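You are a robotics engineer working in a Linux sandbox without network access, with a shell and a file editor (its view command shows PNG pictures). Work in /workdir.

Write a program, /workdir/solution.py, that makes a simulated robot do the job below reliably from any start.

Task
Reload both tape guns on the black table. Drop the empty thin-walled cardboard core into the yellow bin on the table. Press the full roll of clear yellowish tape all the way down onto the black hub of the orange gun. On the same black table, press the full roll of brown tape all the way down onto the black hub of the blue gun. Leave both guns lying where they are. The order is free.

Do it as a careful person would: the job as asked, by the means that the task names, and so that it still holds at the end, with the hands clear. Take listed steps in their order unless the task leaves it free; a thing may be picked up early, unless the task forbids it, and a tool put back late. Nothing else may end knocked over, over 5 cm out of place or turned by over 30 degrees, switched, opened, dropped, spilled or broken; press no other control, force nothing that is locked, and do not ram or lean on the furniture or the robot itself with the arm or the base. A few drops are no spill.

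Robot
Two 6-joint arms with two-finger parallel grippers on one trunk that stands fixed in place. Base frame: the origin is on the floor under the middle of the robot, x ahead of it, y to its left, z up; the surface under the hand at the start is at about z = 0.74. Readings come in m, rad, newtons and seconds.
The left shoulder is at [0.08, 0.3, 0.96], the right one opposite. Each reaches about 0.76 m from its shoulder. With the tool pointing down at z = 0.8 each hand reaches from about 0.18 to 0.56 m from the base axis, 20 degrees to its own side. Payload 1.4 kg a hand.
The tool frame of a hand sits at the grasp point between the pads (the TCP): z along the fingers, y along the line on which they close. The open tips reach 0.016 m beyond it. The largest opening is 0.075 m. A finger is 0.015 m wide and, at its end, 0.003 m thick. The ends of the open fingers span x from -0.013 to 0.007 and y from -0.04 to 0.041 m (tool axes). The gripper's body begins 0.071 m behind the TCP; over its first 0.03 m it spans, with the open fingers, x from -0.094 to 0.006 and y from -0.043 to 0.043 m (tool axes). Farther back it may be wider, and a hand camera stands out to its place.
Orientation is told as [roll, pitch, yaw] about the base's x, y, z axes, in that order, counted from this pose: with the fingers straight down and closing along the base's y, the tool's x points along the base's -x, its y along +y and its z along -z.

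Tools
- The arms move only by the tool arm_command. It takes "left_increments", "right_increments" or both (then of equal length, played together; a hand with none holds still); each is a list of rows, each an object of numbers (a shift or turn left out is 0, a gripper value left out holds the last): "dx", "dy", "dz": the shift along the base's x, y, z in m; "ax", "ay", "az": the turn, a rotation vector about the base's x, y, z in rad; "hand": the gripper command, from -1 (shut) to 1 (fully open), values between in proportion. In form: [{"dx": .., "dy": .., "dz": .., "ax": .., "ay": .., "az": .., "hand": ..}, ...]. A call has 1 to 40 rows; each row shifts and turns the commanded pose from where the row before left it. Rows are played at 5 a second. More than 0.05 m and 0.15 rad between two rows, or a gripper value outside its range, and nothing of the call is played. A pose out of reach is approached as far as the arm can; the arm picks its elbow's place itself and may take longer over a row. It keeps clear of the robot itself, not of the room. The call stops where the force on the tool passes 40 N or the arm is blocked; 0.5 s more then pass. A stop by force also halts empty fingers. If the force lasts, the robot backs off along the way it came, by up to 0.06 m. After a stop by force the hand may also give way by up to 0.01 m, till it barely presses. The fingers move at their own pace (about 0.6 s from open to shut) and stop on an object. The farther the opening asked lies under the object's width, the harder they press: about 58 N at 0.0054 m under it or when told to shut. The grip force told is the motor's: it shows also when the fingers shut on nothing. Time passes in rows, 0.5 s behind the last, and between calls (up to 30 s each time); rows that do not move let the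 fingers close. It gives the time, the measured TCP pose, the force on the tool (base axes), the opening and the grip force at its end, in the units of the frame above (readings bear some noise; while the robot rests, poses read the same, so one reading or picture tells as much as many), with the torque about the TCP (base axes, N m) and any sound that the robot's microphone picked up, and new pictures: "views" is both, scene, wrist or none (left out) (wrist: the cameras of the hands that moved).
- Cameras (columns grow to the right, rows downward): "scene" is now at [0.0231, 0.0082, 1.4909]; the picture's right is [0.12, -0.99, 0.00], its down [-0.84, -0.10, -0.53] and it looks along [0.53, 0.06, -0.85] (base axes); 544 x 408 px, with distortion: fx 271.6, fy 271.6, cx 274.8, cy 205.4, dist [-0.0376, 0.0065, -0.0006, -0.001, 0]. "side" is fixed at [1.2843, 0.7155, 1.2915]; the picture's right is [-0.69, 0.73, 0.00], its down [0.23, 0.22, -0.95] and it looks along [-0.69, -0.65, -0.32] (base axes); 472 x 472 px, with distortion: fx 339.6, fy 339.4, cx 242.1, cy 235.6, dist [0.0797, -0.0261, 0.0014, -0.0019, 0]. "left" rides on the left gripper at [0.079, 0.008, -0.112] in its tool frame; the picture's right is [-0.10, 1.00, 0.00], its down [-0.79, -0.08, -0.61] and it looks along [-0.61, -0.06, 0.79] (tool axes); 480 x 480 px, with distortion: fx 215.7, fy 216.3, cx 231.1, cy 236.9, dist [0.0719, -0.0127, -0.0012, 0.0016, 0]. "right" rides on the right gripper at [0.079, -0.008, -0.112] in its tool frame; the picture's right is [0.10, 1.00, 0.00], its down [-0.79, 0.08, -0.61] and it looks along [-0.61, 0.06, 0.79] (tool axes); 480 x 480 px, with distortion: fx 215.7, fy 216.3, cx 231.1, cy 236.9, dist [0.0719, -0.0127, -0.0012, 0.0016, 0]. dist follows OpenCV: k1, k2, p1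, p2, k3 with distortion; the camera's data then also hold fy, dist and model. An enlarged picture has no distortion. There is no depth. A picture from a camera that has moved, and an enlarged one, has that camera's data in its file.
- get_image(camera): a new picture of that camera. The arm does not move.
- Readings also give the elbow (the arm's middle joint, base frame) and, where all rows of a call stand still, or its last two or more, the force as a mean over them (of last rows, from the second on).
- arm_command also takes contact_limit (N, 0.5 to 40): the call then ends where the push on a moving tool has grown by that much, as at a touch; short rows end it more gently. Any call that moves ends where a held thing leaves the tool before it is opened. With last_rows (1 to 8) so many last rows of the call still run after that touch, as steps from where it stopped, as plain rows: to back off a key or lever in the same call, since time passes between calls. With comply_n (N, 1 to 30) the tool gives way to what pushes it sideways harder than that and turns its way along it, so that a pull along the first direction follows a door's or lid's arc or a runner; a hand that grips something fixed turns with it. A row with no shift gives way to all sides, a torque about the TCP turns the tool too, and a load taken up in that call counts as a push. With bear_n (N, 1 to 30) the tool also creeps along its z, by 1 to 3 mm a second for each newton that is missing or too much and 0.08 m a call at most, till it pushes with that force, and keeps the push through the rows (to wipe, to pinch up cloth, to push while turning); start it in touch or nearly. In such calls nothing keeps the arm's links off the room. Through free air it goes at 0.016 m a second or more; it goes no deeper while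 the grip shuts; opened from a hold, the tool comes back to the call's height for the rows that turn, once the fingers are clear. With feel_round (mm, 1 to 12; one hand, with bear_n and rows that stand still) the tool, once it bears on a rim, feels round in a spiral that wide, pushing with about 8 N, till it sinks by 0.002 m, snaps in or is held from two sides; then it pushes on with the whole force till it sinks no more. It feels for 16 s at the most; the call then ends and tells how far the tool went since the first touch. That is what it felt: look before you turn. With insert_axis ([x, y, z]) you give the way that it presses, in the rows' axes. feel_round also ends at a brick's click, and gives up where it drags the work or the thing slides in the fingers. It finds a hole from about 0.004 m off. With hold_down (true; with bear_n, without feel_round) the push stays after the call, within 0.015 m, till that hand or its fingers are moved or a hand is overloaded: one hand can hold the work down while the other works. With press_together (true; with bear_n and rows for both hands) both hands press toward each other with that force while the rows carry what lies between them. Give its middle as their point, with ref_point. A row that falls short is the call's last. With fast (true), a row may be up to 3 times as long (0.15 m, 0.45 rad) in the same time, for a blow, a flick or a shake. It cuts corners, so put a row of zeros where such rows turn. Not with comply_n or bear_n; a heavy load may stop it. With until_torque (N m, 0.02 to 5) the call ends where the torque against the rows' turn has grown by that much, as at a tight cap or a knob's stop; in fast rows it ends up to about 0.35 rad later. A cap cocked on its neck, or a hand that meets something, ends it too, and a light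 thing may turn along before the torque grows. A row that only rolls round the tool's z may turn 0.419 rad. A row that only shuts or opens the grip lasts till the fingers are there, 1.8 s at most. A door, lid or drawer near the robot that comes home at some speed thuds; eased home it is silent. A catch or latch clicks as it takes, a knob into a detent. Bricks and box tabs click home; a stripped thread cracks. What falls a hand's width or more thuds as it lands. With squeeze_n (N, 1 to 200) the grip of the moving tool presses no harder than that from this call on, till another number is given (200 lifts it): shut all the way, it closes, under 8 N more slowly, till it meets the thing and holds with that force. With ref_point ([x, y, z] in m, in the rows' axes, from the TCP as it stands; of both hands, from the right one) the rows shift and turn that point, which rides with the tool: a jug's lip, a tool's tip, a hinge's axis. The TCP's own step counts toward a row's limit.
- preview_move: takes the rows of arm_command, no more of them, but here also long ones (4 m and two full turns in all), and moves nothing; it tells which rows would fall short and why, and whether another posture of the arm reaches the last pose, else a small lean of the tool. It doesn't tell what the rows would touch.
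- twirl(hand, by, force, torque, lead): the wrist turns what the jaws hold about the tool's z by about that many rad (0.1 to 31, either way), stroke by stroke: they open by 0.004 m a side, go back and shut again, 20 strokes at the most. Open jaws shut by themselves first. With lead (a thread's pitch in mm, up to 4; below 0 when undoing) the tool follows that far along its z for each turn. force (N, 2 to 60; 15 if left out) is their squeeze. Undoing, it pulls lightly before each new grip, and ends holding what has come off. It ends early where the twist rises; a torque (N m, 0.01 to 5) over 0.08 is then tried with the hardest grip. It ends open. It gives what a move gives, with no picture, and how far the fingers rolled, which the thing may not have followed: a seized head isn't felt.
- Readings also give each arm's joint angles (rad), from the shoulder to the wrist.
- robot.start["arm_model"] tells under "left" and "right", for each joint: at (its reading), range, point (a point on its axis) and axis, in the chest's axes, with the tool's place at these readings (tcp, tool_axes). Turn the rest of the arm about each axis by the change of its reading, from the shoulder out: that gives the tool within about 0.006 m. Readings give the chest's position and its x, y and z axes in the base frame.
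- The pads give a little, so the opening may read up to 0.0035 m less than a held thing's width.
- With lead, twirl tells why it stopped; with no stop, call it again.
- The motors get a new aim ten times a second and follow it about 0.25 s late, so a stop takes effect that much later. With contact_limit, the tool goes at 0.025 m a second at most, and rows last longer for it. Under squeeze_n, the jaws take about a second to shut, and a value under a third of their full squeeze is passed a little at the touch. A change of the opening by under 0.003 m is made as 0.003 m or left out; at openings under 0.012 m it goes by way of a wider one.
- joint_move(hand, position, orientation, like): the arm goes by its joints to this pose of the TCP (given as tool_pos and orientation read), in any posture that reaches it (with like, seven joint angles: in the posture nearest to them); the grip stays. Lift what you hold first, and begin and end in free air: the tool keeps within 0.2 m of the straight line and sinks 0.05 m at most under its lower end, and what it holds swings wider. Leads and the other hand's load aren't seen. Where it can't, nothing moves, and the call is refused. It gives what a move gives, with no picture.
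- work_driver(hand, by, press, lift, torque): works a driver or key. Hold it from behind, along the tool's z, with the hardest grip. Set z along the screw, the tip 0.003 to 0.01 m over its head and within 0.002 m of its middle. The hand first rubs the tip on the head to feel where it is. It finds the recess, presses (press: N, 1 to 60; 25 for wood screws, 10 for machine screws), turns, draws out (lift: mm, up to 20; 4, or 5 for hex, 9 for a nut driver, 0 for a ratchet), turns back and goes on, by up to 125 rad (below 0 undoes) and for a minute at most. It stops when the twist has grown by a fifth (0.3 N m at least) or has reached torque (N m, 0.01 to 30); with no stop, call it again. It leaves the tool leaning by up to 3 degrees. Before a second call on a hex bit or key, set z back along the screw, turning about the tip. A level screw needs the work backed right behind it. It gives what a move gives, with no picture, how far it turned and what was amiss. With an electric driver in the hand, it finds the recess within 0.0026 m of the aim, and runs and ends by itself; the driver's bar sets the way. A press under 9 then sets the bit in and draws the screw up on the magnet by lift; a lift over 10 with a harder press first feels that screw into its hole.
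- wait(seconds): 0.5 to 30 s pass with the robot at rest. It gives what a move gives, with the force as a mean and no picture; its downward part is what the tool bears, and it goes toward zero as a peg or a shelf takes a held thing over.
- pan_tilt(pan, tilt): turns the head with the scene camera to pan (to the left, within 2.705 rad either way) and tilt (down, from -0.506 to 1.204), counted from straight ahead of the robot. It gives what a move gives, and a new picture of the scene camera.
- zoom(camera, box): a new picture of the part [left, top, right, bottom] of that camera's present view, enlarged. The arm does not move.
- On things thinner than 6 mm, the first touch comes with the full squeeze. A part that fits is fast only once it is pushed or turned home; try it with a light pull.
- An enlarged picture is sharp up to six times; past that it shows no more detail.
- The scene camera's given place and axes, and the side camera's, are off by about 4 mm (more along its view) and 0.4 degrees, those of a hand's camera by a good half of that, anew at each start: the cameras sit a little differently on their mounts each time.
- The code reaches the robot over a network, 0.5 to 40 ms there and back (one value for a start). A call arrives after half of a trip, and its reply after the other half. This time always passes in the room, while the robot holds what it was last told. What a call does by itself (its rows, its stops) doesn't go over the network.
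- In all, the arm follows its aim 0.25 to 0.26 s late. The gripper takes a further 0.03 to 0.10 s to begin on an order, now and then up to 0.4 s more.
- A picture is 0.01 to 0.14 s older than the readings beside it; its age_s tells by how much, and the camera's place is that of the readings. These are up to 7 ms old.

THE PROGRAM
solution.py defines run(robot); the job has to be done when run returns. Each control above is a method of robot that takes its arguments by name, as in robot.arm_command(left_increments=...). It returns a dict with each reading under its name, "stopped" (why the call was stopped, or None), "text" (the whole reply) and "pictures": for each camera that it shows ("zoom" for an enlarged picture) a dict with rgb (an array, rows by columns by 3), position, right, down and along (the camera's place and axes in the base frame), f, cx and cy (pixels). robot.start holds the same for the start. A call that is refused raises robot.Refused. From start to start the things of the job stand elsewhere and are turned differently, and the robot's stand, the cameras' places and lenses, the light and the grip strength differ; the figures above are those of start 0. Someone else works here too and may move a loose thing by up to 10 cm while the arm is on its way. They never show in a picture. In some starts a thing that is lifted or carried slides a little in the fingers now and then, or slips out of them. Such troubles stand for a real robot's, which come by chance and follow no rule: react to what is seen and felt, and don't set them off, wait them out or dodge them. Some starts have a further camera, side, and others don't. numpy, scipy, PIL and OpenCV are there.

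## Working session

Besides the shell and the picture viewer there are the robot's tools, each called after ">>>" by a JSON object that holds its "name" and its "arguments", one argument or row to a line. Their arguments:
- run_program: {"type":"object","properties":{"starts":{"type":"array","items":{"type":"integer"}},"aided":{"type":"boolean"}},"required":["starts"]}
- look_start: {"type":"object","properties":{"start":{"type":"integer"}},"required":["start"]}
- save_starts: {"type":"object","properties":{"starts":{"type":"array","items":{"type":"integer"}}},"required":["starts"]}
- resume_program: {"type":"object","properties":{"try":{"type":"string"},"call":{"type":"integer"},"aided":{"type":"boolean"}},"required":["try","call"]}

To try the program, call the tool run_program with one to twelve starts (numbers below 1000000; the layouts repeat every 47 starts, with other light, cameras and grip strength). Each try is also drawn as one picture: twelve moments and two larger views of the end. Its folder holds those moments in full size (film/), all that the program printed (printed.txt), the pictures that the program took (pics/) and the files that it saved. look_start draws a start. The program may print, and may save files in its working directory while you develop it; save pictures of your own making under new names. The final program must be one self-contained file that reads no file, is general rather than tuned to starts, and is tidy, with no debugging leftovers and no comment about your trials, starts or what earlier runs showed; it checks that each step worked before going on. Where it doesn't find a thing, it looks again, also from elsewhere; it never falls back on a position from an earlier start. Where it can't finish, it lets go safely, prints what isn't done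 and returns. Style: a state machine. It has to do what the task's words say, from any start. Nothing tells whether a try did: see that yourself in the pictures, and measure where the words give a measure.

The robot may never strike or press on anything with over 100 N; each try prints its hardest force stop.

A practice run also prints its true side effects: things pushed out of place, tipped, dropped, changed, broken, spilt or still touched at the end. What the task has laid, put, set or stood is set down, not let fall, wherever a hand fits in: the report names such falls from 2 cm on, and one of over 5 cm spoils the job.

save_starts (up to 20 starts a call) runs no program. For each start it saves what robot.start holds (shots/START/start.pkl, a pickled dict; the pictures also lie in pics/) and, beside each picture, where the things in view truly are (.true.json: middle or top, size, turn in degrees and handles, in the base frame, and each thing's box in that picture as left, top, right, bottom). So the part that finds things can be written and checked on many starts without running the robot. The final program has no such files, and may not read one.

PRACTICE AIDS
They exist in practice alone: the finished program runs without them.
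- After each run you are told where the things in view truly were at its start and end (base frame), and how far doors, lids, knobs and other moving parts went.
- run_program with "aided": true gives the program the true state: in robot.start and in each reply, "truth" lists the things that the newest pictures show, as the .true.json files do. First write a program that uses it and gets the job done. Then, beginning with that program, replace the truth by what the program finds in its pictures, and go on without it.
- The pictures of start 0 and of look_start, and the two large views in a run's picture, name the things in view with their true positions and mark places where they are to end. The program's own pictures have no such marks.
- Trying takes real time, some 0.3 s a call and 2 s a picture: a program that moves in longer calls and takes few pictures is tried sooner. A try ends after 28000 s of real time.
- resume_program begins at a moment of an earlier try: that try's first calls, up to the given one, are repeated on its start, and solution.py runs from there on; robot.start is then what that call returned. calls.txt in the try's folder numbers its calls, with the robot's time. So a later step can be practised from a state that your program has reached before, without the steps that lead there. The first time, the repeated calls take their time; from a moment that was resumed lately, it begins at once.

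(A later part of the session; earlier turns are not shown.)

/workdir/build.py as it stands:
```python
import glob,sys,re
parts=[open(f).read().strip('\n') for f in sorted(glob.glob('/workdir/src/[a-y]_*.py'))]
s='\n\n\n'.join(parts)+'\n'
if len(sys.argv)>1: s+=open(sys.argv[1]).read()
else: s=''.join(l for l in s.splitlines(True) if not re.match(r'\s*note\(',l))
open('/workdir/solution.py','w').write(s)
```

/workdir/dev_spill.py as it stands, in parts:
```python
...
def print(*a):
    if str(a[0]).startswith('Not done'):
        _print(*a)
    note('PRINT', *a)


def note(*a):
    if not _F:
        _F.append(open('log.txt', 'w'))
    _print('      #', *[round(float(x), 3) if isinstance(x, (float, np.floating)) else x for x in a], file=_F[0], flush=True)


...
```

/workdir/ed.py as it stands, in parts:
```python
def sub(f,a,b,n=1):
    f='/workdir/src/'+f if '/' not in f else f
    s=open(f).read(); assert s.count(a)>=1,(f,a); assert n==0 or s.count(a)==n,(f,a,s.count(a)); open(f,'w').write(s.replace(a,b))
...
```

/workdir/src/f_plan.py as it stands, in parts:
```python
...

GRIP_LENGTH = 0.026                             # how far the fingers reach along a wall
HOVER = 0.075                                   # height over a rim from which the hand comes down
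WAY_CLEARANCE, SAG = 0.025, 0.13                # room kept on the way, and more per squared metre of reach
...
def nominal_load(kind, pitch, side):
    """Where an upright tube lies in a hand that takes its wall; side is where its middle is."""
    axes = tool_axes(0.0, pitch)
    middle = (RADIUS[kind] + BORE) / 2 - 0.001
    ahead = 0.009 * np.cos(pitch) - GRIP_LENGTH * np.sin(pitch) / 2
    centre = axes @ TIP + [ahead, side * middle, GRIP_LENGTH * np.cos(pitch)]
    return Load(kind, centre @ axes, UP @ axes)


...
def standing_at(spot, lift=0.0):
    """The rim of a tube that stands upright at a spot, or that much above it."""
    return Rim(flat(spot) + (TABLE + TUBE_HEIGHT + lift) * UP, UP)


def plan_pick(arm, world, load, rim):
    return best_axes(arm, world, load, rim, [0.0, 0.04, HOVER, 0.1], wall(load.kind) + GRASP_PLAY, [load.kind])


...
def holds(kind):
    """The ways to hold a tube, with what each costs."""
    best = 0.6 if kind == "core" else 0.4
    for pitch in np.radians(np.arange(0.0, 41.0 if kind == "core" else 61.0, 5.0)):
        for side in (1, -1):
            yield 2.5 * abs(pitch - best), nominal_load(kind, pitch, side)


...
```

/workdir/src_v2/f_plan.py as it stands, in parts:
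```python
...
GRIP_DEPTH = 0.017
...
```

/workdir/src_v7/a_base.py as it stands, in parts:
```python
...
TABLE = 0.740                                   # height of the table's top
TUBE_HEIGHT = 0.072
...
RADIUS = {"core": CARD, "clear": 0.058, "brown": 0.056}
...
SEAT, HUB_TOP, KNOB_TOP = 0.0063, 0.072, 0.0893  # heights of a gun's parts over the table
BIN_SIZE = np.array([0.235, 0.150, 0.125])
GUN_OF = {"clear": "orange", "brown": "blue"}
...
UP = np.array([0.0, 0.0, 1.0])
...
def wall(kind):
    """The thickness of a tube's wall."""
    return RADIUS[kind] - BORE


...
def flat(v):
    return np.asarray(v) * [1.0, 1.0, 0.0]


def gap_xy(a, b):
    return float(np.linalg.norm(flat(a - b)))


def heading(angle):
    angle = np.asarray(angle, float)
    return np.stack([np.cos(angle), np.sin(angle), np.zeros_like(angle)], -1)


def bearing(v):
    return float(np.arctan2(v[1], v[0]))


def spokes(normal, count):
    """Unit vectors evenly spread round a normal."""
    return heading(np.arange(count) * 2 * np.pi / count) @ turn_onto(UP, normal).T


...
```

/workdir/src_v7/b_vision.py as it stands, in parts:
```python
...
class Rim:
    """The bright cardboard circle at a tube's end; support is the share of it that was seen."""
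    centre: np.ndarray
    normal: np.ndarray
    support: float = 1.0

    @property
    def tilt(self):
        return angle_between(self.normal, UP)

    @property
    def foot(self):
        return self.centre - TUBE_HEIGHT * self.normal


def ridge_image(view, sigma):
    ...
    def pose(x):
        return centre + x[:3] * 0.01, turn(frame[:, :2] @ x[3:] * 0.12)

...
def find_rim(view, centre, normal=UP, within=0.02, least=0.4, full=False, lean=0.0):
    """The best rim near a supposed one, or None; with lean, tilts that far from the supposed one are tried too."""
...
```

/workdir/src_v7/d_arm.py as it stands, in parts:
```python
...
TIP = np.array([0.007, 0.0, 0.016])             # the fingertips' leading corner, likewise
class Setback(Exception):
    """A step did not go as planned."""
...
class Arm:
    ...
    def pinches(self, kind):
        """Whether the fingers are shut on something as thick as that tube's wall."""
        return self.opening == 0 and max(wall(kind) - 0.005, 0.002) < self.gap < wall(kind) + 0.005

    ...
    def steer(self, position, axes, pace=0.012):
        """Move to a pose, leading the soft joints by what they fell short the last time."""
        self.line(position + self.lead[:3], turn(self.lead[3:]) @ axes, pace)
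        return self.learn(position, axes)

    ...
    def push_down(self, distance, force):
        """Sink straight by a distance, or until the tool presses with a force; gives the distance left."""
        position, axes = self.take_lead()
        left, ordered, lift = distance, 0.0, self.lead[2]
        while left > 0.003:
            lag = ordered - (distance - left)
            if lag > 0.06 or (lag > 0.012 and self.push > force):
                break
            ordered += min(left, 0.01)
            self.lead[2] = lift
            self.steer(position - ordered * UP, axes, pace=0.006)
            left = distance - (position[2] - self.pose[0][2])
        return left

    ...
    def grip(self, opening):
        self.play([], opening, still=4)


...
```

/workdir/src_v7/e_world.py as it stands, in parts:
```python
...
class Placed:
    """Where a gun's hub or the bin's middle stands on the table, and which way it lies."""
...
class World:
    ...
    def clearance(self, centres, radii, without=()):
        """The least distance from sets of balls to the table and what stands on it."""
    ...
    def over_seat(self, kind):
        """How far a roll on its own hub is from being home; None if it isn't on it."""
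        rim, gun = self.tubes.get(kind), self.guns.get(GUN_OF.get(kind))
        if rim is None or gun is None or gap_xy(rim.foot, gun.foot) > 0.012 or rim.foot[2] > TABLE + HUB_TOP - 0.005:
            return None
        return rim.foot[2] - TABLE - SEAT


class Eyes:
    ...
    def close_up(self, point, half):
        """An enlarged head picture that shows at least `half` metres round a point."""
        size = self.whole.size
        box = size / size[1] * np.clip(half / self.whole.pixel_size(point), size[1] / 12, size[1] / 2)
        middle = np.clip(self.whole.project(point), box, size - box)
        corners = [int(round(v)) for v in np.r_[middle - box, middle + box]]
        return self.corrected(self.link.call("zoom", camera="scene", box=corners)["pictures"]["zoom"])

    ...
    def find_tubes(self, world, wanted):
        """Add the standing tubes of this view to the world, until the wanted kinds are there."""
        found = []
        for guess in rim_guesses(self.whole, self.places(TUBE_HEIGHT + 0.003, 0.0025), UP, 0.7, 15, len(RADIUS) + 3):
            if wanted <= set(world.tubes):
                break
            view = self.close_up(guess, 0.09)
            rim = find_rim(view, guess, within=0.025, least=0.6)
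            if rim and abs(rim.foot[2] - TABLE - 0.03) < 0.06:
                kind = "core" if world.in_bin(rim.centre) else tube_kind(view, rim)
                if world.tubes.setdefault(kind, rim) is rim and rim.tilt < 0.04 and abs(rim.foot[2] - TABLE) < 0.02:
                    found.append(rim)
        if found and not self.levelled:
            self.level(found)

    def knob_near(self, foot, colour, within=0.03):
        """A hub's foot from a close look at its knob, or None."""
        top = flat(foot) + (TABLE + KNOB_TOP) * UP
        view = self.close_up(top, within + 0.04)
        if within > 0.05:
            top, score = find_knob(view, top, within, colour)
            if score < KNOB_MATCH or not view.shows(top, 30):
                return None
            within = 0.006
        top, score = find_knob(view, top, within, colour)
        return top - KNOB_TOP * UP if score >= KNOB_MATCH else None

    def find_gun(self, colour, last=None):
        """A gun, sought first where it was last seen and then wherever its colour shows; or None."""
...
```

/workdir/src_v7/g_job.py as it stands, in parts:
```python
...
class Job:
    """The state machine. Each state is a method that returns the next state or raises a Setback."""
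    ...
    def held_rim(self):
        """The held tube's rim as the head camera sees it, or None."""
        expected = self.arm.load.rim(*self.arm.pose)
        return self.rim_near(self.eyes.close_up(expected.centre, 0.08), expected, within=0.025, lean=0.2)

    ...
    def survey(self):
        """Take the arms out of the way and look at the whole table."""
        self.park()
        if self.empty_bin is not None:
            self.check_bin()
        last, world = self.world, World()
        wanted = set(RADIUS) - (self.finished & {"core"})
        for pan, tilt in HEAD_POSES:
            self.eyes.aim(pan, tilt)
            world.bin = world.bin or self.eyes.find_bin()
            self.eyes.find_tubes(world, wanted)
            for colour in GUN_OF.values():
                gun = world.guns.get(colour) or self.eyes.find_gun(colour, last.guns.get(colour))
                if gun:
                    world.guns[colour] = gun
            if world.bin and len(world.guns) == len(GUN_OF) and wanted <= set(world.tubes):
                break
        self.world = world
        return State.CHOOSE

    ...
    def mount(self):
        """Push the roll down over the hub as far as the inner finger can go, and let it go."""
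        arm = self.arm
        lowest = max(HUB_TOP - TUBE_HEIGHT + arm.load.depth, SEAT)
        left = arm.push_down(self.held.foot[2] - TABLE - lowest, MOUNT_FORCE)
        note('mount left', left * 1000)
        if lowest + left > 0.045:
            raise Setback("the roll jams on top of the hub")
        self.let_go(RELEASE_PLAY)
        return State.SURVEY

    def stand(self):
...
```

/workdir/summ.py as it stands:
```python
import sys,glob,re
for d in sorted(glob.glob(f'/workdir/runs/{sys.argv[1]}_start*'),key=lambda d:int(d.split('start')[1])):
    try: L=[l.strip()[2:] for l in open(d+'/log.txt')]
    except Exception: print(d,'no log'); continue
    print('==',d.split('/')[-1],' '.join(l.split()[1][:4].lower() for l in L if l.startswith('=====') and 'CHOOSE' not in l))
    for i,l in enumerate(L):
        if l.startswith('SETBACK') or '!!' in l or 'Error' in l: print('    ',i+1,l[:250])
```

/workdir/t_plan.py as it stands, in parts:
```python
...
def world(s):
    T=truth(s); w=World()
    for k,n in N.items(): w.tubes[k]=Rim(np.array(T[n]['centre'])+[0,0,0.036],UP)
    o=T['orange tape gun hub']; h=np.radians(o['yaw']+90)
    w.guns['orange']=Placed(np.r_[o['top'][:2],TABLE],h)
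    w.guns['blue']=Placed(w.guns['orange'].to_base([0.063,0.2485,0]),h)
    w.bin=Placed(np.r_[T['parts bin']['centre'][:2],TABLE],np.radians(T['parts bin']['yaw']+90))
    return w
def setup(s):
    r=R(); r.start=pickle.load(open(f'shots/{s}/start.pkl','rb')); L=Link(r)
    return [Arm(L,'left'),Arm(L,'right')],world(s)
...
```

```bash
cd /workdir; cat > /tmp/e.py <<'E'
import sys; sys.path.insert(0,'/workdir')
from ed import *
sub('d_arm.py','''            lag = ordered - (distance - left)
            if lag > 0.06 or (lag > 0.012 and self.push > force):
                break
''','''            lag, strain = ordered - (distance - left), self.pose[0][2] - self.told[0][2]
            if lag > 0.1 or strain > 0.06 or (lag > 0.012 and self.push > force):
                break
''')
sub('d_arm.py','self.gap < wall(kind) + 0.005','self.gap < wall(kind) + 0.007')
sub('f_plan.py','''GRIP_LENGTH = 0.026                             # how far the fingers reach along a wall
''','''GRIP_LENGTH, GRIP_DEPTH = 0.026, 0.017          # how far the fingers reach along a wall, and at least down it
''')
sub('f_plan.py','''    ahead = 0.009 * np.cos(pitch) - GRIP_LENGTH * np.sin(pitch) / 2
    centre = axes @ TIP + [ahead, side * middle, GRIP_LENGTH * np.cos(pitch)]
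''','''    depth = max(GRIP_LENGTH * np.cos(pitch), GRIP_DEPTH)
    centre = axes @ TIP + [0.009 * np.cos(pitch) - depth * np.tan(pitch) / 2, side * middle, depth]
''')
sub('g_job.py','''        if lowest + left > 0.045:
            raise Setback("the roll jams on top of the hub")
''','''        if lowest + left > 0.045:
            rim = self.held_rim()
            if rim is None or rim.foot[2] > TABLE + ON_HUB:
                raise Setback("the roll jams on top of the hub")
''')
sub('a_base.py','''BIN_SIZE = np''','''ON_HUB = HUB_TOP - 0.005                        # a roll whose foot is lower has the hub in its bore
BIN_SIZE = np''')
sub('e_world.py','rim.foot[2] > TABLE + HUB_TOP - 0.005','rim.foot[2] > TABLE + ON_HUB')
sub('e_world.py','''    def knob_near(self''','''    def find_perched(self, world, kind, gun):
        """Add a roll that sits high on a gun's hub, perhaps askew; it may hide the knob."""
        top = gun.foot + (TUBE_HEIGHT + 0.055) * UP
        rim = find_rim(self.close_up(top, 0.1), top, within=0.035, least=0.55, full=True, lean=0.3)
        note('perched', kind, rim and (rim.centre * 1000, np.degrees(rim.tilt), rim.support))
        if rim and gap_xy(rim.foot, gun.foot) < 0.04:
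            world.tubes[kind] = rim
            world.guns.setdefault(GUN_OF[kind], Placed(flat(rim.foot) + TABLE * UP, gun.heading))

    def knob_near(self''')
sub('g_job.py','''            for colour in GUN_OF.values():
                gun = world.guns.get(colour) or self.eyes.find_gun(colour, last.guns.get(colour))
                if gun:
                    world.guns[colour] = gun
''','''            for kind, colour in GUN_OF.items():
                gun = world.guns.get(colour) or self.eyes.find_gun(colour, last.guns.get(colour))
                if gun:
                    world.guns[colour] = gun
                rim, gun = world.tubes.get(kind), gun or last.guns.get(colour)
                if gun and not (rim and rim.low):
                    self.eyes.find_perched(world, kind, gun)
''')
sub('b_vision.py','''    @property
    def foot(self):
        return self.centre - TUBE_HEIGHT * self.normal
''','''    @property
    def foot(self):
        return self.centre - TUBE_HEIGHT * self.normal

    @property
    def low(self):
        """Whether the tube stands upright on the table, or hardly above it."""
        return self.tilt < 0.04 and abs(self.foot[2] - TABLE) < 0.02
''')
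sub('e_world.py','is rim and rim.tilt < 0.04 and abs(rim.foot[2] - TABLE) < 0.02:','is rim and rim.low:')
E
python3 /tmp/e.py; cat dev_spill.py | tail -30
cat dev_tail.py > dev_perch.py; cat >> dev_perch.py <<'E'


_mount = Job.mount
_dropped = set()


def _drop_over_hub(self):
    if self.kind in _dropped:
        return _mount(self)
    _dropped.add(self.kind)
    rng = np.random.default_rng(int(abs(self.held.foot[0]) * 1e7) % 100000)
    arm = self.arm
    position, axes = arm.pose
    off = rng.uniform(0, 0.016) * heading(rng.uniform(0, 6.28)) + rng.uniform(0.0, 0.035) * UP
    note('HACK drop', self.kind, off * 1000)
    arm.steer(position + off, axes)
    arm.grip(wall(self.kind) + 0.02)
    arm.grip(0.0)
    raise Setback('hack drop')


Job.mount = _drop_over_hub
E
python3 build.py dev_perch.py; python3 t_yaw.py 11 14
```

```text
Job.align = Job.drop = _spill
_choose = Job.choose


def _ch(self):
    self.empty_bin = None
    for k in RADIUS:
        if self.tries[k] >= 99:
            self.finished.add(k)
    r = _choose(self)
    if r is State.END:
        self.eyes.aim(0, HEAD_TILT)
        for t in self.link.reply.get('truth', []):
            if _N.get(t['name']) in RADIUS:
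                note('FINAL', t)
                self.eyes.close_up(np.array(t['centre']), 0.11)
    return r


Job.choose = _ch


def run(robot):
    try:
        Job(_Proxy(robot)).run()
    except Exception:
        note(_tb.format_exc())
        raise
    finally:
        _pk.dump(_LOG, open('log.pkl', 'wb'))
11 | core r p35 s+1 y  70 m203 | clear r p20 s-1 y -60 m255 -> y -30 m 56 | relay l [0.59 0.03] | brown r p55 s+1 y  30 m 68 -> y  10 m 21
14 | core r p40 s+1 y  80 m283 | clear r p20 s-1 y -60 m222 -> y -30 m 56 | brown r p55 s+1 y   0 m 34 -> y  10 m 21
```

>>> {"name": "run_program", "arguments": {
  "starts": [2,3,6,108,13,105],
  "aided": true
}}

```text
start 2: the program ran to its end; ended at 226 s after 193 calls; force stops 0; side effects: none; picture: runs/026_start2/film.png
truly, at the start (base frame, m): empty tape core middle [0.285, -0.122, 0.776], turned -115.0 degrees; parts bin middle [0.804, -0.381, 0.802], turned 108.0 degrees; clear tape roll middle [0.541, -0.312, 0.776], turned -131.0 degrees; orange tape gun hub top [0.447, -0.078, 0.746], turned -90.0 degrees; brown tape stock roll middle [0.391, 0.465, 0.776], turned 111.0 degrees; blue tape gun hub top [0.51, 0.17, 0.747], turned -90.0 degrees; orange gun wiper middle [0.446, -0.196, 0.782], turned to 0.0 degrees (shut -20.0, open 50.0); first clear tape length middle [0.512, -0.362, 0.776], turned to -0.0 degrees (shut 0.0, open 140.0); blue gun brake knob middle [0.51, 0.17, 0.823], turned to 0.0 degrees (shut 0.0, open 180.0); orange gun roller middle [0.511, -0.176, 0.782], turned to -0.0 degrees (shut 0.0, open 360.0); blue gun hub spring middle [0.528, 0.201, 0.778], slid to -0.0 (shut 0.0, open 0.004); blue gun hub middle [0.51, 0.17, 0.777], turned to -0.1 degrees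 (shut 0.0, open 360.0); orange gun tape guide middle [0.538, -0.158, 0.786], turned to -0.2 degrees (shut 0.0, open 38.0); orange gun brake knob middle [0.447, -0.078, 0.823], turned to 0.0 degrees (shut 0.0, open 180.0); orange gun hub middle [0.447, -0.079, 0.777], turned to -0.0 degrees (shut 0.0, open 360.0); orange gun hub spring middle [0.465, -0.047, 0.778], slid to -0.0 (shut 0.0, open 0.004)
truly, at the end (base frame, m): empty tape core middle [0.834, -0.394, 0.78], turned -131.0 degrees; parts bin middle [0.804, -0.381, 0.802], turned 108.0 degrees; clear tape roll middle [0.448, -0.077, 0.782], turned -137.0 degrees; orange tape gun hub top [0.448, -0.078, 0.746], turned -90.0 degrees; brown tape stock roll middle [0.523, 0.203, 0.823], turned 102.0 degrees; blue tape gun hub top [0.51, 0.164, 0.746], turned -87.0 degrees
truly, parts that move: orange gun wiper turns from -20 (shut) to 50 (open) degrees: 0 at the start, -0.1 to 0 on the way, -0.1 at the end; first clear tape length turns from 0 (shut) to 140 (open) degrees: -0 at the start, -0.1 to -0 on the way, 0 at the end; blue gun brake knob turns from 0 (shut) to 180 (open) degrees: 0 at the start, 0 to 0 on the way, 0 at the end; orange gun roller turns from 0 (shut) to 360 (open) degrees: -0 at the start, -0.1 to -0 on the way, -0.1 at the end; blue gun hub spring slides from 0 (shut) to 4 (open) mm: -0 at the start, -0 to 1.3 on the way, 1.3 at the end; blue gun hub turns from 0 (shut) to 360 (open) degrees: -0.1 at the start, -0.1 to 22.1 on the way, 22.1 at the end; orange gun tape guide turns from 0 (shut) to 38 (open) degrees: -0.2 at the start, -0.2 to -0.2 on the way, -0.2 at the end; orange gun brake knob turns from 0 (shut) to 180 (open) degrees: 0 at the start, 0 to 0 on the way, 0 at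 the end
Not done: the brown roll is not pressed home on the blue gun.

start 3: the program ran to its end; ended at 247 s after 193 calls; force stops 0; side effects: none; picture: runs/026_start3/film.png
truly, at the start (base frame, m): empty tape core middle [0.32, 0.013, 0.776], turned 47.0 degrees; parts bin middle [0.779, -0.337, 0.802], turned -86.0 degrees; clear tape roll middle [0.529, -0.219, 0.776], turned 118.0 degrees; orange tape gun hub top [0.447, 0.022, 0.746], turned -90.0 degrees; brown tape stock roll middle [0.284, 0.388, 0.776], turned 168.0 degrees; blue tape gun hub top [0.51, 0.27, 0.747], turned -90.0 degrees; blue gun brake knob middle [0.51, 0.27, 0.823], turned to 0.0 degrees (shut 0.0, open 180.0); fifth clear tape length middle [0.482, -0.252, 0.776], turned to -0.0 degrees (shut 0.0, open 140.0); fourth clear tape length middle [0.473, -0.232, 0.776], turned to 0.0 degrees (shut 0.0, open 140.0); sixth clear tape length middle [0.497, -0.267, 0.776], turned to 0.0 degrees (shut 0.0, open 140.0); blue gun hub middle [0.51, 0.27, 0.777], turned to -0.1 degrees (shut 0.0, open 360.0); third clear tape length middle [0.472, -0.211, 0.776], turned to 0.0 degrees (shut 0.0, open 140.0); seventh clear tape length middle [0.517, -0.275, 0.776], turned to 0.0 degrees (shut 0.0, open 140.0); blue gun hub spring middle [0.528, 0.301, 0.778], slid to -0.0 (shut 0.0, open 0.004); second clear tape length middle [0.479, -0.19, 0.776], turned to -0.0 degrees (shut 0.0, open 140.0); first clear tape length middle [0.493, -0.174, 0.776], turned to -0.0 degrees (shut 0.0, open 140.0)
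truly, at the end (base frame, m): empty tape core middle [0.82, -0.34, 0.78], turned 25.0 degrees; parts bin middle [0.779, -0.337, 0.802], turned -85.0 degrees; clear tape roll middle [0.447, 0.022, 0.782], turned 106.0 degrees; orange tape gun hub top [0.446, 0.021, 0.746], turned -90.0 degrees; brown tape stock roll middle [0.519, 0.297, 0.782], turned -169.0 degrees; blue tape gun hub top [0.518, 0.297, 0.746], turned -102.0 degrees
truly, parts that move: blue gun brake knob turns from 0 (shut) to 180 (open) degrees: 0 at the start, 0 to 0 on the way, 0 at the end; fifth clear tape length turns from 0 (shut) to 140 (open) degrees: -0 at the start, -0.1 to -0 on the way, 0 at the end; fourth clear tape length turns from 0 (shut) to 140 (open) degrees: 0 at the start, -0.1 to 0 on the way, 0 at the end; sixth clear tape length turns from 0 (shut) to 140 (open) degrees: 0 at the start, -0.1 to 0 on the way, 0 at the end; blue gun hub turns from 0 (shut) to 360 (open) degrees: -0.1 at the start, -4.6 to 6.9 on the way, 6.9 at the end; third clear tape length turns from 0 (shut) to 140 (open) degrees: 0 at the start, -0.1 to 0 on the way, -0 at the end; seventh clear tape length turns from 0 (shut) to 140 (open) degrees: 0 at the start, 0 to 0 on the way, 0 at the end; blue gun hub spring slides from 0 (shut) to 4 (open) mm: -0 at the start, -0 to 4 on the way, 1.3 at the end

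start 6: the program ran to its end; ended at 531 s after 429 calls; force stops 0; side effects: none; picture: runs/026_start6/film.png
truly, at the start (base frame, m): empty tape core middle [0.368, -0.288, 0.776], turned -113.0 degrees; parts bin middle [0.769, -0.384, 0.802], turned 102.0 degrees; clear tape roll middle [0.524, -0.491, 0.776], turned 168.0 degrees; orange tape gun hub top [0.497, -0.128, 0.746], turned -90.0 degrees; brown tape stock roll middle [0.338, 0.238, 0.776], turned -115.0 degrees; blue tape gun hub top [0.56, 0.12, 0.747], turned -90.0 degrees; orange gun wiper middle [0.496, -0.246, 0.782], turned to 0.0 degrees (shut -20.0, open 50.0); orange gun roller middle [0.561, -0.226, 0.782], turned to -0.0 degrees (shut 0.0, open 360.0); orange gun brake knob middle [0.497, -0.128, 0.823], turned to 0.0 degrees (shut 0.0, open 180.0); orange gun hub middle [0.497, -0.129, 0.777], turned to -0.0 degrees (shut 0.0, open 360.0); first clear tape length middle [0.467, -0.489, 0.776], turned to -0.0 degrees (shut 0.0, open 140.0); orange gun tape guide middle [0.588, -0.208, 0.786], turned to -0.2 degrees (shut 0.0, open 38.0); second clear tape length middle [0.47, -0.511, 0.776], turned to -0.0 degrees (shut 0.0, open 140.0); blue gun brake knob middle [0.56, 0.12, 0.823], turned to 0.0 degrees (shut 0.0, open 180.0); orange gun hub spring middle [0.515, -0.097, 0.778], slid to -0.0 (shut 0.0, open 0.004); blue gun hub spring middle [0.578, 0.151, 0.778], slid to -0.0 (shut 0.0, open 0.004)
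truly, at the end (base frame, m): empty tape core middle [0.767, -0.385, 0.78], turned -123.0 degrees; parts bin middle [0.769, -0.384, 0.802], turned 102.0 degrees; clear tape roll middle [0.499, -0.127, 0.782], turned 176.0 degrees; orange tape gun hub top [0.498, -0.128, 0.746], turned -90.0 degrees; brown tape stock roll middle [0.577, 0.109, 0.828], turned -96.0 degrees; blue tape gun hub top [0.556, 0.123, 0.746], turned -91.0 degrees
truly, parts that move: orange gun wiper turns from -20 (shut) to 50 (open) degrees: 0 at the start, -0.1 to 0 on the way, -0.1 at the end; orange gun roller turns from 0 (shut) to 360 (open) degrees: -0 at the start, -0 to -0 on the way, -0 at the end; orange gun brake knob turns from 0 (shut) to 180 (open) degrees: 0 at the start, 0 to 0 on the way, 0 at the end; orange gun hub turns from 0 (shut) to 360 (open) degrees: -0 at the start, -3.2 to 2.2 on the way, -3.2 at the end; first clear tape length turns from 0 (shut) to 140 (open) degrees: -0 at the start, -0.1 to -0 on the way, -0 at the end; orange gun tape guide turns from 0 (shut) to 38 (open) degrees: -0.2 at the start, -0.2 to -0.2 on the way, -0.2 at the end; second clear tape length turns from 0 (shut) to 140 (open) degrees: -0 at the start, -0.1 to -0 on the way, -0 at the end; blue gun brake knob turns from 0 (shut) to 180 (open) degrees: 0 at the start, 0 to 0 on the way, 0 at the end
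Not done: the brown roll is not pressed home on the blue gun.

start 108: the program ran to its end; ended at 362 s after 275 calls; force stops 0; side effects: none; picture: runs/026_start108/film.png
truly, at the start (base frame, m): empty tape core middle [0.223, -0.12, 0.776], turned 60.0 degrees; parts bin middle [0.588, -0.674, 0.802], turned -68.0 degrees; clear tape roll middle [0.234, -0.517, 0.776], turned 79.0 degrees; orange tape gun hub top [0.473, -0.23, 0.746], turned -135.0 degrees; brown tape stock roll middle [0.639, 0.024, 0.776], turned -10.0 degrees; blue tape gun hub top [0.693, -0.099, 0.747], turned -135.0 degrees; orange gun wiper middle [0.389, -0.313, 0.782], turned to 0.0 degrees (shut -20.0, open 50.0); orange gun brake knob middle [0.473, -0.23, 0.823], turned to 0.0 degrees (shut 0.0, open 180.0); orange gun roller middle [0.449, -0.344, 0.782], turned to -0.0 degrees (shut 0.0, open 360.0); orange gun tape guide middle [0.481, -0.351, 0.786], turned to -0.2 degrees (shut 0.0, open 38.0); orange gun hub middle [0.472, -0.23, 0.777], turned to -0.0 degrees (shut 0.0, open 360.0); orange gun hub spring middle [0.507, -0.221, 0.778], slid to -0.0 (shut 0.0, open 0.004); orange tape gun middle [0.51, -0.32, 0.782], turned -135.0 degrees; blue gun wiper middle [0.608, -0.182, 0.782], turned to -0.0 degrees (shut -20.0, open 50.0); blue gun roller middle [0.669, -0.214, 0.782], turned to 1.9 degrees (shut 0.0, open 360.0); blue gun tape guide middle [0.701, -0.22, 0.786], turned to -0.2 degrees (shut 0.0, open 38.0)
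truly, at the end (base frame, m): empty tape core middle [0.574, -0.696, 0.78], turned -45.0 degrees; parts bin middle [0.588, -0.674, 0.802], turned -69.0 degrees; clear tape roll middle [0.546, -0.199, 0.798], turned 109.0 degrees; orange tape gun hub top [0.468, -0.232, 0.747], turned -134.0 degrees; brown tape stock roll middle [0.699, -0.124, 0.828], turned -11.0 degrees; blue tape gun hub top [0.697, -0.095, 0.746], turned -137.0 degrees; orange gun wiper middle [0.386, -0.317, 0.782], turned to -0.0 degrees (shut -20.0, open 50.0)
truly, parts that move: orange gun wiper turns from -20 (shut) to 50 (open) degrees: 0 at the start, 0 to 0 on the way, -0 at the end; orange gun brake knob turns from 0 (shut) to 180 (open) degrees: 0 at the start, 0 to 1 on the way, 1 at the end; orange gun roller turns from 0 (shut) to 360 (open) degrees: -0 at the start, -0 to -0 on the way, -0 at the end; orange gun tape guide turns from 0 (shut) to 38 (open) degrees: -0.2 at the start, -0.2 to -0.2 on the way, -0.2 at the end; orange gun hub turns from 0 (shut) to 360 (open) degrees: -0 at the start, -0 to 1.1 on the way, 1.1 at the end; orange gun hub spring slides from 0 (shut) to 4 (open) mm: -0 at the start, -0 to -0 on the way, -0 at the end; blue gun wiper turns from -20 (shut) to 50 (open) degrees: -0 at the start, -0 to 0.1 on the way, 0 at the end; blue gun roller turns from 0 (shut) to 360 (open) degrees: 1.9 at the start, 1.9 to 2.6 on the way, 2.6 at the end
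Not done: the clear roll is not pressed home on the orange gun.
Not done: the brown roll is not pressed home on the blue gun.

start 13: the program ran to its end; ended at 256 s after 286 calls; force stops 0; side effects: none; picture: runs/026_start13/film.png
truly, at the start (base frame, m): empty tape core middle [0.346, -0.118, 0.776], turned -82.0 degrees; parts bin middle [0.812, -0.329, 0.802], turned -129.0 degrees; clear tape roll middle [0.548, -0.307, 0.776], turned -81.0 degrees; orange tape gun hub top [0.497, -0.028, 0.746], turned -90.0 degrees; brown tape stock roll middle [0.339, 0.322, 0.776], turned -165.0 degrees; blue tape gun hub top [0.56, 0.22, 0.747], turned -90.0 degrees; blue gun brake knob middle [0.56, 0.22, 0.823], turned to 0.0 degrees (shut 0.0, open 180.0); blue gun hub middle [0.56, 0.22, 0.777], turned to -0.1 degrees (shut 0.0, open 360.0); orange gun wiper middle [0.496, -0.146, 0.782], turned to 0.0 degrees (shut -20.0, open 50.0); blue gun hub spring middle [0.578, 0.251, 0.778], slid to -0.0 (shut 0.0, open 0.004); orange gun roller middle [0.561, -0.126, 0.782], turned to -0.0 degrees (shut 0.0, open 360.0); blue gun wiper middle [0.559, 0.102, 0.782], turned to -0.0 degrees (shut -20.0, open 50.0); orange gun tape guide middle [0.588, -0.108, 0.786], turned to -0.2 degrees (shut 0.0, open 38.0); orange gun brake knob middle [0.497, -0.028, 0.823], turned to 0.0 degrees (shut 0.0, open 180.0); blue gun roller middle [0.624, 0.122, 0.782], turned to 1.9 degrees (shut 0.0, open 360.0); blue tape gun middle [0.65, 0.182, 0.782], turned -90.0 degrees
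truly, at the end (base frame, m): empty tape core middle [0.832, -0.311, 0.78], turned -106.0 degrees; parts bin middle [0.812, -0.329, 0.802], turned -129.0 degrees; clear tape roll middle [0.517, -0.043, 0.829], turned -91.0 degrees; orange tape gun hub top [0.496, -0.024, 0.746], turned -93.0 degrees; brown tape stock roll middle [0.557, 0.216, 0.782], turned -152.0 degrees; blue tape gun hub top [0.557, 0.215, 0.746], turned -91.0 degrees
truly, parts that move: blue gun brake knob turns from 0 (shut) to 180 (open) degrees: 0 at the start, 0 to 0 on the way, 0 at the end; blue gun hub turns from 0 (shut) to 360 (open) degrees: -0.1 at the start, -1.4 to 2.3 on the way, -1.4 at the end; orange gun wiper turns from -20 (shut) to 50 (open) degrees: 0 at the start, 0 to 0 on the way, -0 at the end; blue gun hub spring slides from 0 (shut) to 4 (open) mm: -0 at the start, -0 to 1.7 on the way, 1.6 at the end; orange gun roller turns from 0 (shut) to 360 (open) degrees: -0 at the start, -0 to -0 on the way, -0 at the end; blue gun wiper turns from -20 (shut) to 50 (open) degrees: -0 at the start, -0.1 to -0 on the way, -0.1 at the end; orange gun tape guide turns from 0 (shut) to 38 (open) degrees: -0.2 at the start, -0.2 to -0.2 on the way, -0.2 at the end; orange gun brake knob turns from 0 (shut) to 180 (open) degrees: 0 at the start, 0 to 0 on the way, 0 at the end
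Not done: the clear roll is not pressed home on the orange gun.

start 105: the program ran to its end; ended at 284 s after 212 calls; force stops 0; side effects: none; picture: runs/026_start105/film.png
truly, at the start (base frame, m): empty tape core middle [0.34, -0.213, 0.776], turned -38.0 degrees; parts bin middle [0.558, -0.705, 0.802], turned -87.0 degrees; clear tape roll middle [0.243, -0.364, 0.776], turned 5.0 degrees; orange tape gun hub top [0.473, -0.23, 0.746], turned -135.0 degrees; brown tape stock roll middle [0.672, 0.178, 0.776], turned 43.0 degrees; blue tape gun hub top [0.693, -0.099, 0.747], turned -135.0 degrees; orange gun wiper middle [0.389, -0.313, 0.782], turned to 0.0 degrees (shut -20.0, open 50.0); orange gun brake knob middle [0.473, -0.23, 0.823], turned to 0.0 degrees (shut 0.0, open 180.0); orange gun roller middle [0.449, -0.344, 0.782], turned to -0.0 degrees (shut 0.0, open 360.0); orange gun tape guide middle [0.481, -0.351, 0.786], turned to -0.2 degrees (shut 0.0, open 38.0); orange gun hub middle [0.472, -0.23, 0.777], turned to -0.0 degrees (shut 0.0, open 360.0); first clear tape length middle [0.298, -0.349, 0.776], turned to -0.0 degrees (shut 0.0, open 140.0); second clear tape length middle [0.288, -0.329, 0.776], turned to -0.0 degrees (shut 0.0, open 140.0); orange gun hub spring middle [0.507, -0.221, 0.778], slid to -0.0 (shut 0.0, open 0.004); orange tape gun middle [0.51, -0.32, 0.782], turned -135.0 degrees; blue gun wiper middle [0.608, -0.182, 0.782], turned to -0.0 degrees (shut -20.0, open 50.0)
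truly, at the end (base frame, m): empty tape core middle [0.548, -0.716, 0.78], turned -144.0 degrees; parts bin middle [0.558, -0.705, 0.802], turned -87.0 degrees; clear tape roll middle [0.474, -0.231, 0.782], turned 30.0 degrees; orange tape gun hub top [0.473, -0.231, 0.746], turned -135.0 degrees; brown tape stock roll middle [0.76, -0.058, 0.798], turned -80.0 degrees; blue tape gun hub top [0.681, -0.103, 0.746], turned -131.0 degrees; orange gun wiper middle [0.389, -0.314, 0.782], turned to -0.1 degrees (shut -20.0, open 50.0)
truly, parts that move: orange gun wiper turns from -20 (shut) to 50 (open) degrees: 0 at the start, -0.1 to 0 on the way, -0.1 at the end; orange gun brake knob turns from 0 (shut) to 180 (open) degrees: 0 at the start, 0 to 0 on the way, 0 at the end; orange gun roller turns from 0 (shut) to 360 (open) degrees: -0 at the start, -0 to 0.1 on the way, 0 at the end; orange gun tape guide turns from 0 (shut) to 38 (open) degrees: -0.2 at the start, -0.2 to -0.2 on the way, -0.2 at the end; orange gun hub turns from 0 (shut) to 360 (open) degrees: -0 at the start, -0.8 to 2.1 on the way, -0.8 at the end; first clear tape length turns from 0 (shut) to 140 (open) degrees: -0 at the start, -0.1 to -0 on the way, -0 at the end; second clear tape length turns from 0 (shut) to 140 (open) degrees: -0 at the start, -0 to -0 on the way, -0 at the end; orange gun hub spring slides from 0 (shut) to 4 (open) mm: -0 at the start, -0 to 1.7 on the way, 1.6 at the end
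Not done: the brown roll is not pressed home on the blue gun.
```

```bash
cd /workdir; python3 summ.py 026 | grep -v "hack drop" | cut -c1-260 | awk '!s[$2 $3 $4 $5 $6 $7 $8 $9 $10]++ || /^==/'; for s in 2 3 6 108 13 105; do echo == $s; grep -A9 "HACK" runs/026_start$s/log.txt | grep "HACK\|TRUE" | cut -c7-140; grep "perched" runs/026_start$s/log.txt | cut -c7-150 | head -7; done
```

```text
== 026_start2 surv appr gras drop surv appr gras alig reco surv pres surv appr gras alig reco surv
== 026_start3 surv appr reco surv appr gras drop surv appr gras alig reco surv pres surv appr gras alig reco surv pres surv
     29 SETBACK the core tube isn't where it was
== 026_start6 surv appr gras drop surv appr gras alig reco surv pres surv appr reco surv appr gras reco stan surv appr gras reco stan surv appr gras alig reco surv pres surv pres surv pres reco surv pres surv
     206 SETBACK the brown tube isn't where it was
     254 SETBACK the brown tube hangs on the very fingertips
== 026_start13 surv appr gras drop surv appr gras alig reco surv appr gras alig reco surv pres surv
== 026_start105 surv appr gras drop surv appr gras alig reco surv pres surv appr gras stan surv appr gras alig reco surv
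== 026_start108 surv appr reco surv appr gras drop surv appr gras alig reco surv appr gras reco surv appr gras alig reco surv appr gras alig reco surv
     146 73 arm_command r n21 t103.7 pos[0.3298, -0.4187, 0.8639] gap 0.0000 F[0.2, 0.1, 0.1] !! stopped in row 6 (right hand): the held thing left the tool; the commanded pose is now the measured one []
     148 SETBACK the right arm stopped: stopped in row 6 (right hand): the held thing left the tool; the commanded pose is now the measured one
     192 96 arm_command r n4 t129.9 pos[0.2986, -0.4495, 0.8628] gap 0.0000 F[0.2, 0.0, -3.0] !! stopped in row 4 (right hand): the held thing left the tool; the commanded pose is now the measured one []
     194 SETBACK the right arm stopped: stopped in row 4 (right hand): the held thing left the tool; the commanded pose is now the measured one
== 2
# HACK drop clear [14.6 -1.5 15.3]
#    TRUE clear [0.458, -0.076, 0.873] t0 yNone
#    TRUE clear [0.448, -0.077, 0.782] t0 yNone
# HACK drop brown [13.3  5.7 25.3]
#    TRUE brown [0.523, 0.176, 0.88] t0 yNone
#    TRUE brown [0.523, 0.203, 0.823] t50 yNone | Bhub [0.51, 0.164, 0.746] tNone y-87.0
# perched brown None
# perched brown None
# perched brown None
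# perched brown None
# perched brown None
== 3
# HACK drop clear [-4.1  0.7  8.4]
#    TRUE clear [0.446, 0.02, 0.865] t0 yNone
#    TRUE clear [0.447, 0.022, 0.782] t0 yNone | Ohub [0.446, 0.021, 0.746] tNone y-90.0
# HACK drop brown [ -4.6 -12.6  22.6]
#    TRUE brown [0.502, 0.258, 0.864] t2 yNone
#    TRUE brown [0.505, 0.264, 0.824] t17 yNone | Bhub [0.511, 0.272, 0.746] tNone y-91.0
# perched brown (array([501.3, 256. , 858.9]), np.float64(16.657509661207783), 0.874439461883408)
== 6
# HACK drop clear [ 2.   7.4 10.4]
#    TRUE clear [0.499, -0.125, 0.864] t0 yNone
#    TRUE clear [0.498, -0.127, 0.782] t0 yNone | Ohub [0.498, -0.128, 0.746] tNone y-90.0
# HACK drop brown [ 1.9 -8.1 27.7]
#    TRUE brown [0.564, 0.112, 0.892] t1 yNone
#    TRUE brown [0.58, 0.1, 0.827] t35 yNone | Bhub [0.559, 0.115, 0.746] tNone y-87.0
# perched brown None
# perched brown None
# perched brown None
# perched brown (array([593.8,  85.1, 855.5]), np.float64(34.55114810453744), 0.7443946188340808)
# perched brown (array([595. ,  86.4, 856. ]), np.float64(34.591355356405835), 0.8565022421524664)
# perched brown (array([590.1,  91. , 856. ]), np.float64(34.44740555709171), 0.8654708520179372)
# perched brown None
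== 108
# HACK drop clear [ 3.2  6.  23.5]
#    TRUE clear [0.48, -0.23, 0.88] t0 yNone
#    TRUE clear [0.546, -0.199, 0.798] t90 yNone | Ohub [0.468, -0.232, 0.747] tNone y-134.0 | Bhub [0.694, -0.098, 0.747] tNone y-136
# HACK drop brown [  1.2 -11.   29.8]
#    TRUE brown [0.697, -0.107, 0.884] t2 yNone
#    TRUE brown [0.699, -0.124, 0.828] t37 yNone | Bhub [0.697, -0.095, 0.746] tNone y-137.0
# perched clear None
# perched clear None
# perched clear None
# perched clear None
# perched clear None
# perched clear None
# perched brown None
== 13
# HACK drop clear [12.7 -0.9 17.2]
#    TRUE clear [0.51, -0.029, 0.887] t0 yNone
#    TRUE clear [0.517, -0.043, 0.829] t35 yNone | Ohub [0.496, -0.024, 0.746] tNone y-93.0
# HACK drop brown [ 1.3 -0.  23. ]
#    TRUE brown [0.561, 0.22, 0.879] t0 yNone
#    TRUE brown [0.557, 0.216, 0.782] t0 yNone | Bhub [0.557, 0.216, 0.746] tNone y-91.0
# perched clear None
# perched clear None
# perched clear None
# perched clear None
# perched clear None
== 105
# HACK drop clear [-3.1  5.9 18.9]
#    TRUE clear [0.471, -0.229, 0.873] t1 yNone
#    TRUE clear [0.474, -0.231, 0.782] t0 yNone | Ohub [0.473, -0.231, 0.746] tNone y-135.0
# HACK drop brown [ 0.   0.  14.5]
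#    TRUE brown [0.699, -0.1, 0.875] t0 yNone
#    TRUE brown [0.76, -0.061, 0.798] t90 yNone | Bhub [0.681, -0.103, 0.746] tNone y-131.0
#    TRUE brown [0.76, -0.058, 0.798] t90 yNone
# perched brown None
# perched brown None
# perched brown None
# perched brown None
# perched brown None
```

```bash
cd /workdir; cat mont.py; for s in 2 6 108 13 105; do ls runs/026_start$s/film | tail -4 | tr '\n' ' '; echo; done; ls runs/026_start2/pics | tail -30 | grep png | tr '\n' ' '
```

```text
import sys,cv2,numpy as np
def mont(files,cols,out,scale=1.0,labels=None):
    ims=[cv2.imread(f) if isinstance(f,str) else f for f in files]
    h=max(i.shape[0] for i in ims); w=max(i.shape[1] for i in ims)
    rows=(len(ims)+cols-1)//cols
    M=np.zeros((rows*h,cols*w,3),np.uint8)
    for k,i in enumerate(ims):
        i=i.copy()
        if labels: cv2.putText(i,str(labels[k]),(4,16),0,0.55,(0,255,255),1)
        M[k//cols*h:k//cols*h+i.shape[0],k%cols*w:k%cols*w+i.shape[1]]=i
    if scale!=1: M=cv2.resize(M,None,fx=scale,fy=scale,interpolation=cv2.INTER_CUBIC if scale>1 else cv2.INTER_AREA)
    cv2.imwrite(out,M)
if __name__=='__main__':
    mont(sys.argv[4:],int(sys.argv[1]),sys.argv[2],float(sys.argv[3]),[f.split('/')[-1][:-4] for f in sys.argv[4:]])
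08_141s.png 09_160s.png 10_201s.png 11_226s.png 
08_397s.png 09_442s.png 10_482s.png 11_531s.png 
08_194s.png 09_252s.png 10_300s.png 11_362s.png 
08_185s.png 09_204s.png 10_239s.png 11_256s.png 
08_182s.png 09_207s.png 10_246s.png 11_284s.png 
198_zoom.png 199_zoom.png 200_zoom.png 201_scene.png 202_zoom.png 203_zoom.png 204_zoom.png 205_zoom.png 206_zoom.png 207_zoom.png 208_zoom.png 209_zoom.png 210_zoom.png 211_zoom.png 212_zoom.png 
```

```bash
cd /workdir
python3 build.py; cat > t_lying.py <<'E'
from t_plan import *
rng=np.random.default_rng(int(sys.argv[1])); eye=np.array([0.023,0,1.49])
res=[]
for it in range(40):
    s=int(rng.integers(47)); arms,w=setup(s); del w.tubes['core']
    k=['clear','brown'][it%2]
    if k=='brown': w.tubes['clear']=standing_at(w.guns['orange'].foot,SEAT)
    a,b=w.tubes[k].foot,w.guns[GUN_OF[k]].foot
    while True:
        c=flat(a+rng.uniform(0,1)*(b-a))+flat(rng.normal(0,0.06,3))+(TABLE+RADIUS[k])*UP
        n=heading(rng.uniform(0,6.28)); 
        balls=np.array([c+d*n+0.04*o for d in(-0.02,0.02) for o in spokes(n,8)])
        if w.clearance(balls,0.015,[k])>0: break
    best=None
    for sg in (1,-1):
        rim=Rim(c+sg*0.036*n,sg*n); w.tubes[k]=rim
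        for arm in arms:
            for cost,load in holds(k):
                e,ax=plan_pick(arm,w,load,rim)
                if np.isfinite(e) and (best is None or e+cost<best[0]): best=(e+cost,arm.name,round(np.degrees(np.arctan2(-load.normal[0], -load.normal[2]))),ax[:,2].round(2),ax[:,1].round(2))
    res.append(best is not None)
    print(s,k,c[:2].round(2),round(np.degrees(bearing(n)))%180,best and ('%.1f'%best[0],*best[1:]))
print(np.mean(res))
E
python3 t_lying.py 0
```

```text
39 clear [ 0.5  -0.38] 148 None
29 brown [0.33 0.32] 138 ('1.4', 'left', 40, array([ 0.56, -0.53, -0.64]), array([-0.67, -0.74,  0.03]))
21 clear [ 0.46 -0.25] 175 ('2.9', 'left', 60, array([ 0.43, -0.83, -0.36]), array([-0.04, -0.42,  0.91]))
46 brown [0.59 0.19] 116 ('0.9', 'left', 25, array([ 0.76, -0.64, -0.1 ]), array([-0.22, -0.11, -0.97]))
33 clear [ 0.59 -0.24] 135 None
27 brown [0.43 0.35] 107 ('0.8', 'left', 30, array([ 0.53, -0.75, -0.4 ]), array([-0.77, -0.23, -0.6 ]))
33 clear [ 0.49 -0.33] 29 None
10 brown [0.43 0.45] 131 ('0.9', 'left', 25, array([ 0.85, -0.46, -0.26]), array([-0.47, -0.41, -0.78]))
29 clear [ 0.56 -0.37] 166 None
4 brown [0.44 0.2 ] 82 ('0.9', 'left', 30, array([ 0.28, -0.91, -0.31]), array([-0.61,  0.08, -0.79]))
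45 clear [ 0.57 -0.4 ] 173 None
43 brown [0.52 0.38] 14 None
30 clear [ 0.55 -0.31] 155 None
20 brown [0.31 0.34] 111 ('0.7', 'left', 30, array([ 0.62, -0.69, -0.38]), array([-0.7 , -0.27, -0.66]))
2 clear [ 0.58 -0.37] 52 ('0.9', 'right', 25, array([ 0.88,  0.47, -0.09]), array([ 0.17, -0.13,  0.98]))
26 brown [0.55 0.23] 149 None
40 clear [ 0.47 -0.34] 99 ('1.9', 'right', 55, array([ 0.55,  0.66, -0.51]), array([0.62, 0.09, 0.78]))
39 brown [0.38 0.06] 99 ('1.3', 'left', 25, array([ 0.46, -0.84, -0.28]), array([-0.65, -0.1 , -0.76]))
0 clear [ 0.49 -0.17] 124 ('2.2', 'right', 60, array([ 0.38,  0.86, -0.35]), array([0.34, 0.23, 0.91]))
14 brown [0.63 0.01] 70 ('2.4', 'left', 55, array([ 0.57, -0.82, -0.  ]), array([-0.,  0., -1.]))
36 clear [ 0.38 -0.35] 2 None
24 brown [0.45 0.25] 166 ('3.8', 'right', 60, array([ 0.66,  0.58, -0.48]), array([-0.13, -0.54, -0.83]))
4 clear [ 0.8  -0.42] 59 None
3 brown [0.41 0.39] 3 None
32 clear [ 0.38 -0.48] 176 ('4.2', 'right', 55, array([ 0.63,  0.75, -0.2 ]), array([-0.02, -0.24, -0.97]))
37 brown [0.44 0.17] 173 ('4.0', 'right', 60, array([ 0.54,  0.28, -0.8 ]), array([-0.11, -0.91, -0.39]))
39 clear [ 0.43 -0.41] 0 None
38 brown [0.42 0.32] 152 ('3.0', 'left', 60, array([ 0.07, -0.94, -0.33]), array([-0.18, -0.34,  0.92]))
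14 clear [ 0.3  -0.44] 143 None
27 brown [0.47 0.22] 101 ('0.9', 'left', 25, array([ 0.49, -0.83, -0.27]), array([-0.62, -0.12, -0.77]))
45 clear [ 0.51 -0.42] 80 ('1.8', 'right', 50, array([ 0.76,  0.52, -0.38]), array([ 0.49, -0.09,  0.87]))
8 brown [0.49 0.37] 52 ('1.4', 'left', 25, array([ 0.83,  0.5 , -0.23]), array([ 0.43, -0.33,  0.84]))
34 clear [ 0.37 -0.38] 177 None
28 brown [0.62 0.27] 86 ('2.1', 'left', 50, array([ 0.7 , -0.69, -0.19]), array([-0.24,  0.02, -0.97]))
39 clear [ 0.51 -0.38] 163 None
38 brown [0.52 0.46] 15 None
15 clear [ 0.45 -0.23] 93 ('0.8', 'right', 30, array([ 0.33,  0.88, -0.34]), array([0.68, 0.03, 0.74]))
9 brown [0.41 0.27] 157 None
46 clear [ 0.59 -0.59] 119 ('2.5', 'right', 30, array([ 0.83, -0.53, -0.18]), array([-0.32, -0.17, -0.93]))
4 brown [0.46 0.17] 173 ('2.7', 'right', 55, array([ 0.64,  0.48, -0.6 ]), array([-0.09, -0.73, -0.68]))
0.575
```

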